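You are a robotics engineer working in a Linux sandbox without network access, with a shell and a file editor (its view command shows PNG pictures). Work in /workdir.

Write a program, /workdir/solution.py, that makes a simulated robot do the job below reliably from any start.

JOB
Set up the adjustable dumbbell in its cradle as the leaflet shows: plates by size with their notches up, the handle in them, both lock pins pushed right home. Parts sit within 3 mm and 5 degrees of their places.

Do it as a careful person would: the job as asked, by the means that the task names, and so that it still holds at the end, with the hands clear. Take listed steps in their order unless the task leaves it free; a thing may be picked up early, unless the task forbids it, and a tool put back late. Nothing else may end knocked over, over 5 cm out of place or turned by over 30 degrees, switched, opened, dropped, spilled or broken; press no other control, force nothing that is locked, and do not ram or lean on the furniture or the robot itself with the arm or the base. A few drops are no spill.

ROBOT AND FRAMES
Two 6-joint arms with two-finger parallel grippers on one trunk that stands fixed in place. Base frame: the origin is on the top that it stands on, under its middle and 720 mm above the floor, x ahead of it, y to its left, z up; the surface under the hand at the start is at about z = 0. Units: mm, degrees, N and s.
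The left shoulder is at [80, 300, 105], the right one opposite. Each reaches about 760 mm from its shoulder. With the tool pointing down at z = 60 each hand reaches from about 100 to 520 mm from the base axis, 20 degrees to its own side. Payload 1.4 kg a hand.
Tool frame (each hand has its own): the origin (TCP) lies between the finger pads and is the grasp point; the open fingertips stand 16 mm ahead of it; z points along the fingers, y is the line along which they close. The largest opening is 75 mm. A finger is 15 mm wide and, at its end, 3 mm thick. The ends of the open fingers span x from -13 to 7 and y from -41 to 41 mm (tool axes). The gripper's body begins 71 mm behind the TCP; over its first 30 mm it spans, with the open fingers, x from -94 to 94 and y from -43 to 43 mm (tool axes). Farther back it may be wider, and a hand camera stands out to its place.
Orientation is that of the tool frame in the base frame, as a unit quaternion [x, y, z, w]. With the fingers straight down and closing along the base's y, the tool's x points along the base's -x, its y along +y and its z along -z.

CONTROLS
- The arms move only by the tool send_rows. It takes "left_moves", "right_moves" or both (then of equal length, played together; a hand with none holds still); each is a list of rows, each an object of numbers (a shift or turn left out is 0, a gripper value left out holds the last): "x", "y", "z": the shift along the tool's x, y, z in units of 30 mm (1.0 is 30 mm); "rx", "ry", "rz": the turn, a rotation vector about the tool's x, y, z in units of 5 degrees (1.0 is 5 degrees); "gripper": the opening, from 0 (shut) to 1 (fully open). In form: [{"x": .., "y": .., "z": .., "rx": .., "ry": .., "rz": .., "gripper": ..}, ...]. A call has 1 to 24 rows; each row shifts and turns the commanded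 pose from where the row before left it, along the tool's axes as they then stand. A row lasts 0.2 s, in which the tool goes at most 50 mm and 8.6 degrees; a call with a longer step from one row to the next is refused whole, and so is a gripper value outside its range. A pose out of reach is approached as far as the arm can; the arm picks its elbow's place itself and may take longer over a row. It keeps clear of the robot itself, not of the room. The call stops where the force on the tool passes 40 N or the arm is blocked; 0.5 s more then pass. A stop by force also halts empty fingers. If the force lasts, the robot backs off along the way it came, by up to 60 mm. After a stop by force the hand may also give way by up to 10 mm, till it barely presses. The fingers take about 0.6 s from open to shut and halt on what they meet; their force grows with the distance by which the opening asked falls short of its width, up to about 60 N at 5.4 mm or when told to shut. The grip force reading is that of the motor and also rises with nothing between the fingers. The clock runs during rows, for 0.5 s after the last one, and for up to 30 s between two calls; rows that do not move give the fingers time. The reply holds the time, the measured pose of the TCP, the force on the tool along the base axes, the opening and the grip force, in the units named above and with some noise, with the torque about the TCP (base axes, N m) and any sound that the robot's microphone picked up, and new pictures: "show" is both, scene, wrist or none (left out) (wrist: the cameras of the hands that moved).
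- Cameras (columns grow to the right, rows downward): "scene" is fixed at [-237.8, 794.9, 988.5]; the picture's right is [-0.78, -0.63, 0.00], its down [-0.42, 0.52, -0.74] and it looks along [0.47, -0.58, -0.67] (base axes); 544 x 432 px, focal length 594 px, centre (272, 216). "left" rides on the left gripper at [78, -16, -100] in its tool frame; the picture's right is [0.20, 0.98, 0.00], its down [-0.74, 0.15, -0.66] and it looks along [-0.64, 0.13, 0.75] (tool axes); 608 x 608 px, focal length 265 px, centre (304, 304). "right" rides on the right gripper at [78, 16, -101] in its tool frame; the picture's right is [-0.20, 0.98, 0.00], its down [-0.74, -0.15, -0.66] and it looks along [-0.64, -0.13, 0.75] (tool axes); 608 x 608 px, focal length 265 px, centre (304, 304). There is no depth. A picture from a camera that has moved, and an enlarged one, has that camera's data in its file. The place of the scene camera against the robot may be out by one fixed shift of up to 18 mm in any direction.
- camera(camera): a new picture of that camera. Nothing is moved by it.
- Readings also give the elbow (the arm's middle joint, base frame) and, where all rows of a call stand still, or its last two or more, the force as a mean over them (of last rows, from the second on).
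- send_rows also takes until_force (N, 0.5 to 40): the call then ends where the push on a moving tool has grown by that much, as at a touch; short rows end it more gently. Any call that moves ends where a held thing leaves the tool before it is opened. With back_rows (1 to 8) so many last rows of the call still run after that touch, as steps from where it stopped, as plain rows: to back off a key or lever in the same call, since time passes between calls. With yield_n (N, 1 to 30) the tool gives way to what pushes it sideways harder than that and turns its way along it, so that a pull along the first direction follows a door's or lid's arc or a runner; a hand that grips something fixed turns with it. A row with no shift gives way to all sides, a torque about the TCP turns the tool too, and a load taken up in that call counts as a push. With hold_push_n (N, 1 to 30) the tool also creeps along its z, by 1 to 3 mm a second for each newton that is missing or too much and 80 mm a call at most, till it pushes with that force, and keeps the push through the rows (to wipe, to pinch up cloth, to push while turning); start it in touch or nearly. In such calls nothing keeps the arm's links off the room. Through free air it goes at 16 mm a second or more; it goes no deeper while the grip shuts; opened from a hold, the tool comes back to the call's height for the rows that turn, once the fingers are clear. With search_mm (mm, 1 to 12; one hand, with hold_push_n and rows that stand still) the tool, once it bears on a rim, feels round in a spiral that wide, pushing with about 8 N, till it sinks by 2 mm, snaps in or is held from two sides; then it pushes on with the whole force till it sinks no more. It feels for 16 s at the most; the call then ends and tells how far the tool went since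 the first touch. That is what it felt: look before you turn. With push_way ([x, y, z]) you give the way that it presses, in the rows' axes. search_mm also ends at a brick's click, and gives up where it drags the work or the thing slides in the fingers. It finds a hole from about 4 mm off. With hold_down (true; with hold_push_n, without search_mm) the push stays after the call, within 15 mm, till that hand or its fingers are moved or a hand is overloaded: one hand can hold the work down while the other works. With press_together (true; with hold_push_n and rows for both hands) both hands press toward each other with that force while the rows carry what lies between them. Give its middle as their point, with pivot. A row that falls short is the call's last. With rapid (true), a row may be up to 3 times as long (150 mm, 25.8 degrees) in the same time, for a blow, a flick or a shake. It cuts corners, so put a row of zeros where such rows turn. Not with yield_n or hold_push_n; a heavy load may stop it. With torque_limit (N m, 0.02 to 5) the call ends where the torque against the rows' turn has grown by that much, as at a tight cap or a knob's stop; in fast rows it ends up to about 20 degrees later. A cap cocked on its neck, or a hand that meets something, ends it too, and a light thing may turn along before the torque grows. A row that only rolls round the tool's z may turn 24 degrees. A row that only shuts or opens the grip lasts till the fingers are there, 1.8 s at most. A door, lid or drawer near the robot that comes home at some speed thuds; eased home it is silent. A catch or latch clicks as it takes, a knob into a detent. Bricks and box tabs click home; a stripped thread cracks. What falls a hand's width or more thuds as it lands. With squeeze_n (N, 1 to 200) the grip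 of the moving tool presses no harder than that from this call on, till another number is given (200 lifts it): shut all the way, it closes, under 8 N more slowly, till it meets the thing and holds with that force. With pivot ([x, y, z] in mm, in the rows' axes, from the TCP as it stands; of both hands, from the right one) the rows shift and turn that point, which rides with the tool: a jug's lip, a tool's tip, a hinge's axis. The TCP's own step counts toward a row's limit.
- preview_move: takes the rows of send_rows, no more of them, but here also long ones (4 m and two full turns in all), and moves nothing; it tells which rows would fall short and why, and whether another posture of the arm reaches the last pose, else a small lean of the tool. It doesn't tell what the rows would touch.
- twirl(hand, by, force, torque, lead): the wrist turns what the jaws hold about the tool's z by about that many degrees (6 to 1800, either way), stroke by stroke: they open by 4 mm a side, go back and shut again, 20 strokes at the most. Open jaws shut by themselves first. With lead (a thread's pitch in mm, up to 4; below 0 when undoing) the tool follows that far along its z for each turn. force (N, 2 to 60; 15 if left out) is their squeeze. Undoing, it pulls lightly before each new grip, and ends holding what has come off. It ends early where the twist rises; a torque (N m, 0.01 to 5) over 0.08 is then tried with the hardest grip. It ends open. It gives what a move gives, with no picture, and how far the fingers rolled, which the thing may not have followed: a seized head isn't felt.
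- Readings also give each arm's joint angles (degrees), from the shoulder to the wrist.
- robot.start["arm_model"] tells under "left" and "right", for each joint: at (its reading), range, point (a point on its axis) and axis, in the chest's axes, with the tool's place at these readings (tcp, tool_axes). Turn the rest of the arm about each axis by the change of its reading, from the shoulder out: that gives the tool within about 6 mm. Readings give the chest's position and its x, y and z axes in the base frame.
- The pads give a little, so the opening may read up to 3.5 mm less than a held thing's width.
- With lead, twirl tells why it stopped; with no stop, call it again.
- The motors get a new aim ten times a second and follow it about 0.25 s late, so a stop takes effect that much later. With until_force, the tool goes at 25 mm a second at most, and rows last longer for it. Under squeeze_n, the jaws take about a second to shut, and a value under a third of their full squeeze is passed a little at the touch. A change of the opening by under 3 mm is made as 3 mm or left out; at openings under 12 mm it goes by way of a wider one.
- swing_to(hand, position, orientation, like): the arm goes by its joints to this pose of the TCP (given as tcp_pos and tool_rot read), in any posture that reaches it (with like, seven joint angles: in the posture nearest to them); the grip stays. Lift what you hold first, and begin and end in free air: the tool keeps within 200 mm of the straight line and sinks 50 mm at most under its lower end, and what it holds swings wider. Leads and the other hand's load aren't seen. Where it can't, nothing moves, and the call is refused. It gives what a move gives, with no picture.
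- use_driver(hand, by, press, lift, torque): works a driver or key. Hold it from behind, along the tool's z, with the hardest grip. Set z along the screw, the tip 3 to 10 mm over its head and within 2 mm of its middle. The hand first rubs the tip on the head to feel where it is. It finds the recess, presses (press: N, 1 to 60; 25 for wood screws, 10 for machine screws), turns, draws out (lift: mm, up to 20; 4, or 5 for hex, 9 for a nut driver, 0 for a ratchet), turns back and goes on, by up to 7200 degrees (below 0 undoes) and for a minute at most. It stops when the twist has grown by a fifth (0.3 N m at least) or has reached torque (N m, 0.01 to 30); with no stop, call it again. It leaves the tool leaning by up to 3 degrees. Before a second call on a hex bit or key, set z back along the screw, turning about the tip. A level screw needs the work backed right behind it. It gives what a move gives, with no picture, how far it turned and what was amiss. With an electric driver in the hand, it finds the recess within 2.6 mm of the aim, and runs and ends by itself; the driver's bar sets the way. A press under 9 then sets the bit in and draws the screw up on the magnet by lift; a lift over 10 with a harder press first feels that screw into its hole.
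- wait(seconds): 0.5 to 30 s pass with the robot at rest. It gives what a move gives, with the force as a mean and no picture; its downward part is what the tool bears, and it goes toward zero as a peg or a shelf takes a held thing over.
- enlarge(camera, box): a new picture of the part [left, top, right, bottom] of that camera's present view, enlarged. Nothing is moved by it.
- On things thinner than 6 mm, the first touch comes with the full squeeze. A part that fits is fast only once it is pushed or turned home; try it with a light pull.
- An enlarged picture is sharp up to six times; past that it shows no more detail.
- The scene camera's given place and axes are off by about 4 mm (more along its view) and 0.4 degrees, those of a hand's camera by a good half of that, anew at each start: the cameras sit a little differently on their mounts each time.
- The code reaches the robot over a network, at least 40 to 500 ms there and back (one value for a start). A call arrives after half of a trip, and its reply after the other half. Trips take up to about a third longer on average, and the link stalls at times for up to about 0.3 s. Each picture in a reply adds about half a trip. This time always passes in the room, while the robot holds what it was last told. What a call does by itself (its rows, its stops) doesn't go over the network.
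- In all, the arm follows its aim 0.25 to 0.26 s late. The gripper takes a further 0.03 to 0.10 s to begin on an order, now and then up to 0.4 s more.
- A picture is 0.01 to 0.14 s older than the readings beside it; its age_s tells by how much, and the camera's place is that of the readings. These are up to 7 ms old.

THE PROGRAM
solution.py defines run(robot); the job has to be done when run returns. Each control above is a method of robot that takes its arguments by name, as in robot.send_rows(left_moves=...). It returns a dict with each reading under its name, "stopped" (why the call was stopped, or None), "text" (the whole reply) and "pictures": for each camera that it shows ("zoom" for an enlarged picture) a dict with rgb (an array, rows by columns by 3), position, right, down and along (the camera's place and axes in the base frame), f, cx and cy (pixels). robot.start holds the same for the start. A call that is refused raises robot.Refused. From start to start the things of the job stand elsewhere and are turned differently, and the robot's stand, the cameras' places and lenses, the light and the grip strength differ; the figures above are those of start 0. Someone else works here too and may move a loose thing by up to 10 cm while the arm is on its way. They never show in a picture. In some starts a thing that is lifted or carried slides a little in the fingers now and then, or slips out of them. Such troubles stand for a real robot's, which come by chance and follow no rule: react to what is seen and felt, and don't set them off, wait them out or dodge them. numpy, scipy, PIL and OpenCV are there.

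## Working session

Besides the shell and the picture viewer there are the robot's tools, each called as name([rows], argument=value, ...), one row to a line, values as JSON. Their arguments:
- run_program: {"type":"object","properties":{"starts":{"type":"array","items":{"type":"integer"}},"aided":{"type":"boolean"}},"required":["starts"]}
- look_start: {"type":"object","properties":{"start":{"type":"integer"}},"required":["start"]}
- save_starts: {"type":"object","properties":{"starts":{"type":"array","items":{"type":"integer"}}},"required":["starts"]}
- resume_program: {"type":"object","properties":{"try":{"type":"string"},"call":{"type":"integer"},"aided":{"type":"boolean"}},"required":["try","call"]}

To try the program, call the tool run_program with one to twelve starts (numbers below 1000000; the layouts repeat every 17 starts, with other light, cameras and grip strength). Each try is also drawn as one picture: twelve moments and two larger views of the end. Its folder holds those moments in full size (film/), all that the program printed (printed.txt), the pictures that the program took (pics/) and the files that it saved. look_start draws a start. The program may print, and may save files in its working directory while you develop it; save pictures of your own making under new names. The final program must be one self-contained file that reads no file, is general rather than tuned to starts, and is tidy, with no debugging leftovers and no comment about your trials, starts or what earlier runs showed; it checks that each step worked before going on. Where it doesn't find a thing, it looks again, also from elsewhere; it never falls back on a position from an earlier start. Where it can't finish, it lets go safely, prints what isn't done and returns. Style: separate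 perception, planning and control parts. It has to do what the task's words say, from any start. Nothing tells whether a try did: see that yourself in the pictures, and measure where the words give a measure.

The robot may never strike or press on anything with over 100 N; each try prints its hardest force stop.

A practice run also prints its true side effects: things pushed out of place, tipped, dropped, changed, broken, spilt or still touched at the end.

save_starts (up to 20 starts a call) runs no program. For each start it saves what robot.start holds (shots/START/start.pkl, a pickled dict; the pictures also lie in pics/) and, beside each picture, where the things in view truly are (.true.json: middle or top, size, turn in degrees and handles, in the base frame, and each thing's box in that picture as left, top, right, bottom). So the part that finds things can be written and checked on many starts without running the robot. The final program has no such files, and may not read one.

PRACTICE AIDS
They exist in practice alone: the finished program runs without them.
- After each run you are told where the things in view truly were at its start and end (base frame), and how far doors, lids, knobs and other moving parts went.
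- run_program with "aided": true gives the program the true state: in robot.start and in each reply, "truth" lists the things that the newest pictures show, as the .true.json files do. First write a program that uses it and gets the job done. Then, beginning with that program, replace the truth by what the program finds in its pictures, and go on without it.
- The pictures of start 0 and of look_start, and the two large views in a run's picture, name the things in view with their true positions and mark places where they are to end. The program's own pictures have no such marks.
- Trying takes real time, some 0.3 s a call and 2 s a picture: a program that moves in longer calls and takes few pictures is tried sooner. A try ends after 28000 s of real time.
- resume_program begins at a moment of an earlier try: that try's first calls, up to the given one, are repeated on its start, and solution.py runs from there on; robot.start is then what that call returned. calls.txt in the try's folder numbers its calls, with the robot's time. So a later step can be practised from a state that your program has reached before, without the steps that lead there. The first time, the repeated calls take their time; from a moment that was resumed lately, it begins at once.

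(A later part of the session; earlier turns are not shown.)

```bash
cd /workdir/dev && ls && wc -l src/*.py && cat build.sh mk.sh && cat src/a_base.py src/b_shapes.py
```

```text
an3.py
an3_006_start13.pkl
an3_006_start7.pkl
an3_006_start9.pkl
an3b.py
an3c.py
an3d.py
an4.py
bench.pkl
bench.py
build.sh
cfg.py
cls.py
colours.pkl
common.py
core.py
cr0.pkl
cr1.pkl
cr1.py
cradle_cal.py
dbg.py
e1.py
e10.py
e11.py
e2.py
e3.py
e4.py
e5.py
e6.py
e7.py
e8.py
e9.py
fing.py
fr.pkl
kin.py
mk.sh
mkbench.py
pinfit.py
pinfit2.py
raw.py
reach.py
rect.py
show.py
src
src_018
src_019
src_023
sv.py
t1.py
t_col.py
t_cov.py
t_cr.py
t_end.py
t_end2.py
t_end3.py
t_find.py
t_fr.py
t_fr2.py
t_g.py
t_own.py
t_own2.py
t_own3.py
t_own4.py
t_palm.py
t_pin.py
t_pin2.py
t_piv.py
t_plan.py
t_rack.py
t_reach.py
t_w.py
t_w2.py
t_w3.py
t_w4.py
t_w5.py
trace.py
util.py
vis0.py
x_drop.py
x_order.py
x_stats.py
xlib.py
   93 src/a_base.py
  227 src/b_shapes.py
  236 src/c_vision.py
  208 src/d_finding.py
  283 src/e_control.py
  319 src/f_workplace.py
  464 src/g_steps.py
 1830 total
#!/bin/bash
cd /workdir/dev
python3 - "$@" <<'P'
import sys,glob
fs=sorted(glob.glob('src/*.py'))
skip=[a[1:] for a in sys.argv[1:] if a.startswith('-')]
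fs=[f for f in fs if not any(s in f for s in skip)]+[a for a in sys.argv[1:] if not a.startswith('-')]
s='\n\n\n'.join(open(f).read().strip('\n') for f in fs)+'\n'
compile(s,'solution.py','exec');open('../solution.py','w').write(s)
P
#!/bin/bash
# mk.sh [resume tuple] [stop lambda] [drop lambda] [extra files]
cd /workdir/dev; echo "RESUME=${1:-None}; STOP_AT=${2:-None}; DROP=${3:-lambda n:False}" > cfg.py; ./build.sh dbg.py cfg.py x_drop.py $4 trace.py
"""Sets up the adjustable dumbbell in its cradle: plates by size, the handle, both lock pins.

The file has four parts: the shapes of the things, perception (fitting those shapes to the
hand cameras' pictures), control (arms with soft, rubbing joints) and planning (the job's steps).
Lengths are in mm, angles in degrees, and a pose is a 4x4 matrix.
"""
from collections import namedtuple
from contextlib import suppress
from functools import cached_property
from itertools import product

import cv2
import numpy as np
from scipy.spatial import ConvexHull
from scipy.spatial.transform import Rotation

RAD = np.pi / 180


def pose(p=(0, 0, 0), R=None):
    T = np.eye(4)
    T[:3, 3] = p
    if R is not None:
        T[:3, :3] = R
    return T


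def turn(x=0.0, y=0.0, z=0.0):
    """The pose that only turns, by a rotation vector."""
    return pose(R=Rotation.from_rotvec([x, y, z], degrees=True).as_matrix())


def shift(x=0.0, y=0.0, z=0.0):
    return pose((x, y, z))


def inv(T):
    return pose(-T[:3, :3].T @ T[:3, 3], T[:3, :3].T)


def apply(T, points):
    """The points as moved by the pose T, or by each of a stack of poses."""
    moved = np.asarray(points, float) @ T[..., :3, :3].swapaxes(-1, -2)
    return moved + (T[:3, 3] if T.ndim == 2 else T[:, None, :3, 3])


def from_twist(x):
    """The pose for six numbers, a shift and a rotation vector; or a pose for each row of six."""
    x = np.asarray(x, float)
    T = np.zeros(x.shape[:-1] + (4, 4))
    T[..., :3, :3] = Rotation.from_rotvec(x[..., 3:] * RAD).as_matrix()
    T[..., :3, 3], T[..., 3, 3] = x[..., :3], 1
    return T


def to_twist(T):
    return np.r_[T[:3, 3], Rotation.from_matrix(T[:3, :3]).as_rotvec(degrees=True)]


def adjoint(T):
    """Carries a small twist from the frame T to the frame that T is given in."""
    R = T[:3, :3]
    return np.block([[R, np.cross(T[:3, 3], R.T).T * RAD], [np.zeros((3, 3)), R]])


def spread(*sigmas):
    """A twist's covariance from six standard deviations, or from one for shifts and one for turns."""
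    return np.diag(np.repeat(sigmas, 6 // len(sigmas)).astype(float) ** 2)


def carried(T, cov):
    return adjoint(T) @ cov @ adjoint(T).T


def heading(T):
    """The turn about the vertical that brings the base's y axis to the y axis of T."""
    return np.degrees(np.arctan2(-T[0, 1], T[1, 1]))


def levelled(T):
    return shift(*T[:3, 3]) @ turn(z=heading(T))


def at_height(T, z):
    return shift(z=z - T[2, 3]) @ T


def angle_between(a, b):
    return np.linalg.norm(to_twist(inv(a) @ b)[3:])


def box_corners(middle, halves):
    return middle + (np.indices((2, 2, 2)).reshape(3, -1).T * 2 - 1) * halves
# ---------------------------------------------------------------------------------------------
# Shapes. Each thing is a set of prisms along its own y axis, with z up.
# ---------------------------------------------------------------------------------------------

COLOURS = dict(table=(165, 165, 150), grey=(90, 95, 105), red=(140, 35, 40), blue=(30, 50, 125),
               black=(42, 42, 42), steel=(105, 115, 120), orange=(170, 65, 20),
               yellow=(170, 145, 15), wood=(105, 75, 45), dark_red=(50, 12, 14))
PLATE_RADIUS = dict(red=40.0, blue=46.0, black=52.0)      # in the leaflet's order
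PLATE_THICKNESS = 10.0
NOTCH_HALF = 12.0
AXIS_HEIGHT = 62.0
DIVIDER_TOP = 45.4
FIRST_DIVIDER, SLOT_PITCH = 76.9, 13.8
SLOTS = dict(red=(5, 4), blue=(3, 2), black=(1, 0))       # counted from the middle outward
COLLAR_RADIUS = 40.0
HOLE_DROP, HOLE_RADIUS = 26.0, 4.8
PIN_LENGTH, KNOB_LENGTH, KNOB_RADIUS = 96.0, 22.0, 11.9
FINGERTIP = 16.0
WIDE_GAP = 15.0
FINGER_SECTIONS = [(16, -7, 3), (0, -16, 7), (-20, -30, 16), (-40, -55, 24), (-58, -85, 28)]   # z, far x, thickness


class Shape:
    """Convex pieces, each given as (corners, colour)."""

    def __init__(self, pieces):
        self.pieces = pieces
        planes, starts, ends = [], [], []
        for corners, _ in pieces:
            faces = ConvexHull(corners).equations
            faces = faces[[k for k, face in enumerate(faces) if not np.isclose(faces[:k], face).all(1).any()]]
            lies_on = (np.abs(corners @ faces[:, :3].T + faces[:, 3]) < 1e-4).astype(int)
            a, b = np.nonzero(np.triu(lies_on @ lies_on.T >= 2, 1))
            planes.append(faces)
            starts.append(corners[a])
            ends.append(corners[b])
        counts = [len(faces) for faces in planes]
        self.normals, self.offsets = np.vstack(planes)[:, :3], -np.vstack(planes)[:, 3]
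        self.first, self.piece_of = np.cumsum(counts) - counts, np.repeat(np.arange(len(counts)), counts)
        self.starts, self.ends = np.vstack(starts), np.vstack(ends)
        self.tones = np.log([COLOURS[colour] for _, colour in pieces])
        self.corners = np.vstack([corners for corners, _ in pieces])
        self.halves = np.ptp(self.corners, axis=0) / 2
        self.middle = self.corners.min(0) + self.halves
        self.radius = np.linalg.norm(self.corners - self.middle, axis=1).max()

    def joined(self, other, T):
        """This shape with another one fixed to it at pose T."""
        return Shape(self.pieces + [(apply(T, corners), colour) for corners, colour in other.pieces])

    def edge_points(self, spacing):
        """Points along all edges, and the edges' directions there."""
        span = self.ends - self.starts
        length = np.linalg.norm(span, axis=1)
        count = np.maximum(1, (length / spacing).astype(int))
        edge = np.repeat(np.arange(len(count)), count)
        part = (np.arange(len(edge)) - np.repeat(np.cumsum(count) - count, count) + 0.5) / count[edge]
        return self.starts[edge] + span[edge] * part[:, None], (span / length[:, None])[edge]

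    @cached_property
    def wire(self):
        return np.vstack([self.corners, self.edge_points(7)[0]])

    def distance(self, points):
        """About how far the nearest of the points lies outside the shape; below zero if it lies inside."""
        points = points[(np.abs(points - self.middle) < self.halves + WIDE_GAP).all(1)]
        return np.maximum.reduceat(points @ self.normals.T - self.offsets, self.first, 1).min(initial=WIDE_GAP)

    @cached_property
    def inner_points(self):
        """Points spread through the pieces, and their colours."""
        rng = np.random.default_rng(0)
        areas = np.cumsum([ConvexHull(corners).area for corners, _ in self.pieces])
        chosen = [self.pieces[k] for k in np.searchsorted(areas, np.linspace(0.01, 0.99, 60) * areas[-1])]
        points = [rng.dirichlet(np.full(len(corners), 1.5 / len(corners))) @ corners for corners, _ in chosen]
        return np.array(points), np.array([colour for _, colour in chosen])

    def trace(self, T, rays):
        """Depth, normal and tone where rays from the origin first meet the shape at pose T."""
        normals = self.normals @ T[:3, :3].T
        slope = (rays @ normals.T).astype(np.float32)
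        slope[np.abs(slope) < 1e-9] = 1e-9
        t = (self.offsets + normals @ T[:3, 3]).astype(np.float32) / slope
        entering = np.where(slope < 0, t, -np.inf)
        near = np.maximum.reduceat(entering, self.first, 1)
        far = np.minimum.reduceat(np.where(slope > 0, t, np.inf), self.first, 1)
        near = np.where((near < far) & (near > 0), near, np.inf)
        piece = near.argmin(1)
        face = np.where(self.piece_of == piece[:, None], entering, -np.inf).argmax(1)
        return near.min(1), normals[face], self.tones[piece]


def gap(bodies, others):
    """The least gap that the bodies leave to the others. A body is (shape, pose)."""
    gaps = [WIDE_GAP]
    for (a, A), (b, B) in product(bodies, others):
        if np.linalg.norm(apply(A, a.middle) - apply(B, b.middle)) < a.radius + b.radius + WIDE_GAP:
            gaps += [a.distance(apply(inv(A) @ B, b.wire)), b.distance(apply(inv(B) @ A, a.wire))]
    return min(gaps)


def lowest(bodies):
    return min(apply(T, shape.corners)[:, 2].min() for shape, T in bodies)


def prisms_shape(prisms):
    """A shape of prisms along y, each given as (corners in x and z, y from, y to, colour)."""
    return Shape([(np.array([(x, y, z) for x, z in corners for y in (y0, y1)], float), colour)
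                  for corners, y0, y1, colour in prisms])


def rectangle(x0, x1, z0, z1):
    return [(x0, z0), (x1, z0), (x1, z1), (x0, z1)]


def polygon(radius, sides):
    """A regular polygon that stands on a flat; the radius is that of its flats."""
    a = (np.arange(sides) + 0.5) * 2 * np.pi / sides
    return np.c_[np.sin(a), np.cos(a)] * radius / np.cos(np.pi / sides)


def cradle_shape():
    """The origin is on the bench, under the cradle's middle."""
    half, base = 55.5, 7.2
    prisms = [(rectangle(-59.1, 59.1, 0, base), -177.4, 177.4, 'grey')]
    seats = [(COLLAR_RADIUS, 52, 76.9), (52, 76.9, 104.5), (46, 104.5, 132.1), (40, 132.1, 161.1)]
    for end in (-1, 1):
        for radius, y0, y1 in seats:
            floor, flat = AXIS_HEIGHT - radius, 0.425 * radius
            prisms.append((rectangle(-half, half, base, floor), end * y0, end * y1, 'grey'))
            for side in (-1, 1):
                cheek = [(flat, floor), (half, floor), (half, floor + 18), (flat + 18, floor + 18)]
                prisms.append((np.array(cheek) * [side, 1], end * y0, end * y1, 'grey'))
        for k in range(7):
            y = end * (FIRST_DIVIDER + k * SLOT_PITCH)
            for side in (-1, 1):
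                wall = rectangle(side * 17.15, side * half, base, DIVIDER_TOP)
                prisms.append((wall, y - 1.4, y + 1.4, 'grey'))
    return prisms_shape(prisms)


def plate_shape(colour):
    """An octagon with its notch up; the origin is its middle."""
    r, n, h = PLATE_RADIUS[colour], NOTCH_HALF, PLATE_THICKNESS / 2
    a = r * np.tan(np.pi / 8)
    prong = np.array([(n, -r), (a, -r), (r, -a), (r, a), (a, r), (n + 2, r), (n, r - 3)])
    throat = np.array([(0, -r), (n, -r), (n, -3), (8.5, -8.5), (0, -n)])
    parts = [(part * [side, 1], -h, h, colour) for side in (-1, 1)
             for part in (prong, throat[[0, 1, 3, 4]], throat[[1, 2, 3]])]
    return prisms_shape(parts + [(polygon(HOLE_RADIUS - 0.4, 8) - [0, HOLE_DROP], -h - 0.05, h + 0.05, 'black')])


def handle_shape():
    """The origin is the middle of the grip."""
    prisms = [(polygon(14, 20), -55, 55, 'orange')]
    for end in (-1, 1):
        prisms += [(polygon(COLLAR_RADIUS, 8), end * 55, end * 75, 'black'),
                   (polygon(10, 20), end * 75, end * 162, 'steel')]
    return prisms_shape(prisms)


def lathed(rings, sides):
    """The corners of a round piece along y, from rings given as (y, radius)."""
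    return np.array([(x, y, z) for y, radius in rings for x, z in polygon(radius, sides)])


def pin_shape():
    """The origin is where the shaft leaves the knob; the shaft points along -y."""
    knob = [(0, KNOB_RADIUS - 1), (1, KNOB_RADIUS), (KNOB_LENGTH - 1, KNOB_RADIUS), (KNOB_LENGTH, KNOB_RADIUS - 1)]
    shaft = [(-PIN_LENGTH, 1.6), (5 - PIN_LENGTH, 4), (0, 4)]
    return Shape([(lathed(knob, 20), 'yellow'), (lathed(shaft, 12), 'steel')])


def finger_shape(side):
    """In the tool's frame, with the jaws shut."""
    sections = [[(x, side * y, z) for x in (far, 7) for y in (0, thick)] for z, far, thick in FINGER_SECTIONS]
    return Shape([(np.array(a + b, float), 'black') for a, b in zip(sections, sections[1:])])


FINGERS = {side: finger_shape(side) for side in (-1, 1)}
PALM = prisms_shape([(rectangle(-92, 8, -88, -58), -45, 45, 'black'),         # the fingers' rail
                     (rectangle(-92, -12, -135, -88), -32, 32, 'black'),      # their motor
                     (rectangle(-12, 66, -130, -112), -25, 25, 'black'),      # the camera's boom
                     (rectangle(66, 97, -130, -94), -30, 30, 'black'),        # the camera
                     (rectangle(-122, 34, -215, -135), -75, 75, 'black')])    # the wrist


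def finger_bodies(tool, opening):
    return [(shape, tool @ shift(y=side * opening / 2)) for side, shape in FINGERS.items()]


CRADLE_BLOCKS = prisms_shape([(rectangle(-59.1, 59.1, 0, 7.2), -177.4, 177.4, 'grey'),
                              (rectangle(-55.5, 55.5, 0, 44), -161, -52, 'grey'),
                              (rectangle(-55.5, 55.5, 0, 44), 52, 161, 'grey')])
RACK_CELL = prisms_shape([(rectangle(-30, 30, 0, 5), -19, 19, 'wood'),
                          (rectangle(-29, 29, 5, 25), -19, -6, 'wood'), (rectangle(-29, 29, 5, 25), 6, 19, 'wood')])
HOLE = prisms_shape([(polygon(HOLE_RADIUS, 32), -0.1, 0.1, 'dark_red')])
LEAFLET_ROOM = prisms_shape([([(172, 0), (370, 0), (370, 272)], -290, 290, 'table')])    # it leans behind the cradle


class Kind:
    """A kind of thing. Height is that of its origin as it is laid out; alike lists turns that don't show."""

    def __init__(self, name, shape, colour, height, alike, weight=0.0, blocks=None, holder=None):
        self.name, self.shape, self.colour, self.height = name, shape, colour, height
        self.alike, self.weight, self.holder = np.array(alike), weight, holder
        self.blocks = blocks or shape       # a plainer shape with the same outline

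    def plainest(self, T):
        """Of the poses that look like T, the one that is most upright and turned least."""
        return max(T @ self.alike, key=lambda T: 10 * T[2, 2] + T[1, 1])


EITHER_WAY = [turn(), turn(z=180)]
EIGHT_ROLLS = [turn(y=roll) for roll in range(0, 360, 45)]


def plate_kind(colour, radius):
    shape = plate_shape(colour)
    return Kind(f'{colour} plate', shape, colour, radius + 5, EITHER_WAY, 2.6 * (radius / 40) ** 2,
                Shape(shape.pieces[:-1]), RACK_CELL)


CRADLE = Kind('cradle', cradle_shape(), 'grey', 0.0, EITHER_WAY, blocks=CRADLE_BLOCKS)
HANDLE = Kind('handle', handle_shape(), 'orange', COLLAR_RADIUS, [a @ b for a in EITHER_WAY for b in EIGHT_ROLLS], 6.5)
PIN = Kind('lock pin', pin_shape(), 'yellow', 12.0, [turn(y=roll) for roll in range(0, 360, 2)])
PLATES = {colour: plate_kind(colour, radius) for colour, radius in PLATE_RADIUS.items()}
```

```bash
cd /workdir/dev && cat src/c_vision.py
```

```text
# ---------------------------------------------------------------------------------------------
# Perception: fitting shapes to the edges in a picture.
# ---------------------------------------------------------------------------------------------

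Edges = namedtuple('Edges', 'points directions contrast')    # in the shape's own frame
Fit = namedtuple('Fit', 'pose cov support count')             # pose in the camera's frame


class View:
    """One picture with its camera's data."""

    def __init__(self, picture):
        self.rgb = np.ascontiguousarray(picture['rgb'])
        self.f = float(picture['f'])
        self.centre = np.array([picture['cx'], picture['cy']], float) - 0.5
        axes = np.c_[picture['right'], picture['down'], picture['along']]
        self.reported = pose(picture['position'], Rotation.from_matrix(axes).as_matrix())
        self.size = np.array(self.rgb.shape[1::-1])
        self.pose, self.doubt = self.reported, np.zeros((6, 6))     # the camera's place, once it is better known
        self.fingers, self.shares = [], None
        self.wary = False                # whether only those edges count that a shadow can't mimic or shift
        self.free = np.ones(self.rgb.shape[:2], bool)
        self.tone = np.log(cv2.GaussianBlur(self.rgb.astype(np.float32), (0, 0), 0.7) + 12)

    def pixels(self, points):
        return points[..., :2] / np.maximum(points[..., 2:], 1e-3) * self.f + self.centre

    def rays(self, pixels):
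        return np.c_[(pixels - self.centre) / self.f, np.ones(len(pixels))]

    def across(self, points, directions):
        """Unit vectors in the picture at right angles to the edges."""
        along = self.pixels(points + 0.1 * directions) - self.pixels(points)
        along /= np.linalg.norm(along, axis=-1, keepdims=True) + 1e-12
        return along[..., ::-1] * [-1, 1]

    def sees(self, points):
        px = self.pixels(points)
        inside = (points[:, 2] > 20) & (px > 4).all(1) & (px < self.size - 5).all(1)
        inside[inside] = self.free[px[inside, 1].astype(int), px[inside, 0].astype(int)]
        return inside

    def cover(self, *point_sets, margin=1):
        """The part of the picture that the hulls of these sets of points cover."""
        mask = np.zeros(self.free.shape, np.uint8)
        for points in point_sets:
            hull = cv2.convexHull(np.int32(np.clip(self.pixels(points), -5000, 5000)))
            cv2.fillConvexPoly(mask, hull, 1)
            cv2.polylines(mask, [hull], True, 1, 2 * margin)
        return mask > 0

    def outline(self, bodies, margin, colours=COLOURS):
        """The part of the picture that these bodies cover with their pieces of these colours."""
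        pieces = [apply(T, corners) for shape, T in bodies for corners, colour in shape.pieces if colour in colours]
        return self.cover(*[corners for corners in pieces if corners[:, 2].min() > 10], margin=margin)

    def add_hand(self, tool, opening):
        """Notes the fingers and rules out their body; tool is the tool's pose in the camera's frame."""
        self.fingers = finger_bodies(tool, opening)
        body = [(x, y, z) for x in (-94, 0) for y in (-80, 80) for z in (-55, -120)]
        self.free &= ~self.cover(apply(tool, body), margin=5)

    def dull(self, points):
        """Within this hull, darkens all that stands out from a plain ground, so that glints make no edges."""
        ground = np.log(cv2.medianBlur(self.rgb, 61).astype(np.float32) + 12)
        strange = np.clip(np.linalg.norm(self.tone - ground, axis=2) / 0.15 - 0.4, 0, 1) * self.cover(points)
        self.tone += strange[..., None] * (ground - 0.5 - self.tone)


def seen_from(view, bodies):
    return [(shape, inv(view.pose) @ T) for shape, T in bodies]


def read_at(image, pixels):
    px = pixels.astype(np.float32)
    return cv2.remap(image, px[..., 0], px[..., 1], cv2.INTER_LINEAR, borderMode=cv2.BORDER_REPLICATE)


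def trace_bodies(bodies, rays):
    depth, normal = np.full(len(rays), np.inf), np.zeros((len(rays), 3))
    tone = np.tile(np.log(COLOURS['table']), (len(rays), 1))
    ways = rays / np.linalg.norm(rays, axis=1)[:, None]
    for shape, T in bodies:
        passing = np.flatnonzero(np.linalg.norm(np.cross(ways, apply(T, shape.middle)), axis=1) < shape.radius)
        if len(passing):
            d, n, t = shape.trace(T, rays[passing])
            nearer = d < depth[passing]
            hit = passing[nearer]
            depth[hit], normal[hit], tone[hit] = d[nearer], n[nearer], t[nearer]
    return depth, normal, tone


def visible_edges(view, shape, T, others, spacing):
    """The edge points that should show, each with the step in tone expected across it."""
    points, directions = shape.edge_points(spacing)
    bodies = [(shape, T), *others, *view.fingers]
    P = apply(T, points)
    stretch = np.linalg.norm(np.cross(P, directions @ T[:3, :3].T), axis=1) / np.linalg.norm(P, axis=1)
    keep = np.flatnonzero(view.sees(P) & (np.arange(len(P)) * 0.618 % 1 < 1.2 * stretch))     # evenly in the picture
    P = apply(T, points[keep])
    front = trace_bodies(bodies, P / P[:, 2:])[0] > P[:, 2] - 0.3
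    keep, P = keep[front], P[front]
    across = view.across(P, directions[keep] @ T[:3, :3].T)
    up = -view.reported[:3, :3].T @ [0, 0, -1]
    tones, lights, clear = [], [], np.ones(len(P), bool)
    for side in (-1, 1):
        rays = view.rays(view.pixels(P) + side * across * 0.25 * view.f / P[:, 2:])
        depth, normal, tone = trace_bodies(bodies, rays)
        behind = np.minimum(depth - P[:, 2], 15)
        adjoining = np.abs(((rays * (P[:, 2] + behind)[:, None] - P) * normal).sum(1)) < 0.05
        behind[adjoining & np.isfinite(depth)] = 0
        lights.append(np.where(np.isfinite(depth), 0.35 * (normal @ up) - 0.015 * np.maximum(behind - 2, 0), 0.35))
        tones.append(tone)
        clear &= behind > -3
    contrast = tones[1] - tones[0] + (lights[1] - lights[0])[:, None]
    clear &= np.linalg.norm(contrast, axis=1) > 0.25
    if view.wary:
        clear &= (tones[0] != tones[1]).any(1) & (np.abs(apply(view.pose, P)[:, 2]) > 3.5)
        tint = contrast - contrast.mean(1, keepdims=True)
        contrast = np.where(np.linalg.norm(tint, axis=1, keepdims=True) > 0.5, tint, contrast)
    return Edges(points[keep[clear]], directions[keep[clear]], contrast[clear])


def nearest_edges(view, edges, T, reach):
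    """For each edge point: the offset to the picture's edge, its weight and its rate with T's twist."""
    P = apply(T, edges.points)
    across = view.across(P, edges.directions @ T[:3, :3].T)
    steps = np.arange(-reach - 1.5, reach + 1.6, 0.5)
    line = view.pixels(P)[:, None] + steps[:, None] * across[:, None]
    along = (across[:, ::-1] * [1, -1])[:, None]
    profile = sum(read_at(view.tone, line + k * along) for k in (-1.5, 0, 1.5)) / 3
    way = edges.contrast / np.linalg.norm(edges.contrast, axis=1)[:, None]
    profile = np.einsum('nkc,nc->nk', profile, way)
    slope, steps = profile[:, 2:] - profile[:, :-2], steps[1:-1]
    inner = slope[:, 1:-1]
    peaks = (inner >= slope[:, :-2]) & (inner > slope[:, 2:]) & (inner > 0)
    merit = np.where(peaks, inner * np.exp(-(steps[1:-1] / reach) ** 2), 0)
    row, best = np.arange(len(P)), merit.argmax(1) + 1
    a, b, c = slope[row, best - 1], slope[row, best], slope[row, best + 1]
    offset = steps[best] + 0.25 * np.clip((a - c) / np.minimum(a - 2 * b + c, -1e-6), -1, 1)
    weight = np.where(merit.max(1) > 0, np.clip((b - 0.02) / 0.08, 0, 1), 0)
    pull = np.c_[across, -(across * P[:, :2]).sum(1) / P[:, 2]] * view.f / P[:, 2:] @ T[:3, :3]
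    return offset, weight, np.c_[pull, np.cross(edges.points, pull) * RAD]


EDGE_NOISE = 2.0     # px; far above a single point's scatter, as neighbours err together


def refine(view, shape, T, prior, cov, others, reaches, spacing=3.0):
    """Pulls the pose T onto the picture's edges, held by the prior pose and its covariance."""
    hold = np.linalg.inv(cov)
    for k, reach in enumerate(reaches):
        if k % 2 == 0:
            edges = visible_edges(view, shape, T, others, spacing)
        if len(edges.points) < 12:
            return Fit(T, cov, 0.0, 0)
        offset, weight, rate = nearest_edges(view, edges, T, reach)
        away, step = to_twist(inv(prior) @ T), np.zeros(6)
        for _ in range(6):
            w = weight / (1 + ((offset - rate @ step) / (0.4 * reach)) ** 2) ** 2 / EDGE_NOISE ** 2
            information = rate.T @ (rate * w[:, None]) + hold
            step = np.linalg.solve(information, rate.T @ (w * offset) - hold @ away)
        T = T @ from_twist(step)
    support = np.mean(weight * np.exp(-((offset - rate @ step) / 1.2) ** 2))
    return Fit(T, np.linalg.inv(information), float(support), len(offset))


def search(view, edges, T, cov, rng, keep):
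    """Poses drawn round T, bred on ever sharper pictures; returns the best few that differ."""
    root = np.linalg.cholesky(cov)
    P = apply(T, edges.points)
    across = view.across(P, edges.directions @ T[:3, :3].T)
    strength = np.linalg.norm(edges.contrast, axis=1)
    rate = nearest_edges(view, edges, T, 1)[2] @ root
    reach = np.sqrt((rate ** 2).sum(1).mean())
    stiffness = rate.T @ rate / len(rate)
    draws = rng.standard_normal((6000, 6)) * 1.2
    for blur in [b for b in (16, 11, 8, 5.5, 4, 2.8) if b < reach / 2] + [2, 1.4]:
        odds = strength ** (3 if blur > 3 else 1)
        use = rng.choice(len(P), 140, p=odds / odds.sum())
        twists = draws @ root.T
        turned = Rotation.from_rotvec(twists[:, 3:], degrees=True).as_matrix()
        moved = edges.points[use] @ turned.transpose(0, 2, 1) + twists[:, None, :3]
        px = view.pixels(apply(T, moved))
        image = cv2.GaussianBlur(view.tone, (0, 0), 0.6 * blur)
        step = read_at(image, px + 0.8 * blur * across[use]) - read_at(image, px - 0.8 * blur * across[use])
        along = np.einsum('pnc,nc->pn', step, edges.contrast[use] / strength[use, None])
        astray = np.sqrt(np.maximum((step ** 2).sum(2) - along ** 2, 0))
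        inside = ((px > 0) & (px < view.size)).all(2)
        agreement = np.tanh(2 * (along - 0.7 * astray) / strength[use]) * inside
        merit = agreement.mean(1) - 0.004 * (draws ** 2).sum(1)
        best = draws[np.argsort(-merit)[:60]]
        jitter = np.linalg.cholesky(np.linalg.inv(stiffness / (0.7 * blur) ** 2 + 4 * np.eye(6)))
        draws = np.vstack([best, best[rng.integers(60, size=2400)] + rng.standard_normal((2400, 6)) @ jitter.T])
    chosen = []
    for draw in best:
        if all((draw - other) @ stiffness @ (draw - other) > 9 for other in chosen):
            chosen.append(draw)
    return [T @ from_twist(root @ draw) for draw in chosen[:keep]]


def locate(view, shape, prior, cov, others=(), enough=0.6, tries=2):
    """Where a shape lies in the camera's frame, given a prior pose and the covariance of its twist."""
    best = refine(view, shape, prior, prior, cov, others, (5, 4, 3, 2, 2))
    rng = np.random.default_rng(0)
    for _ in range(tries):
        if best.support >= enough:
            break
        edges = visible_edges(view, shape, prior, others, 3.0)
        if len(edges.points) < 12:
            break
        for start in search(view, edges, prior, cov, rng, 3):
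            fit = refine(view, shape, start, prior, cov, others, (5, 4, 3, 3, 2, 2))
            best = max(best, fit, key=lambda f: f.support)
    return best


def sight(view, shape, guess, cov, others=(), enough=0.5):
    """Like locate, but all poses are given in the frame that the view's pose is given in."""
    fit = locate(view, shape, inv(view.pose) @ guess, cov, seen_from(view, others), enough)
    return fit._replace(pose=view.pose @ fit.pose)


def sight_held_pin(view, guess, grip_point):
    """Fits a pin over the bare bench. It may have swung in the fingers, which shows by where its shaft ends."""
    swings = from_twist(np.outer(np.arange(20, -20, -0.1), [0, 0, 0, 1, 0, 0]))

    def swung(T):
        poses = T @ shift(y=grip_point) @ swings @ shift(y=-grip_point)
        tones = read_at(view.tone, view.pixels(apply(inv(view.pose) @ poses, [(0, -PIN_LENGTH, 1.6)]))).mean(2)
        return poses[np.cumsum(np.percentile(tones, 90) - 0.25 - tones).argmax()]

    view.dull(apply(inv(view.pose) @ guess, box_corners((0, -65, 0), (14, 57, 0))))
    first = sight(view, PIN.shape, guess, spread(2, 3, 3, 1.5, 0.1, 1.5), enough=0.42)
    second = sight(view, PIN.shape, swung(first.pose), spread(1, 0.5), enough=0)
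    return second._replace(pose=swung(second.pose)) if second.support > first.support - 0.05 else first
```

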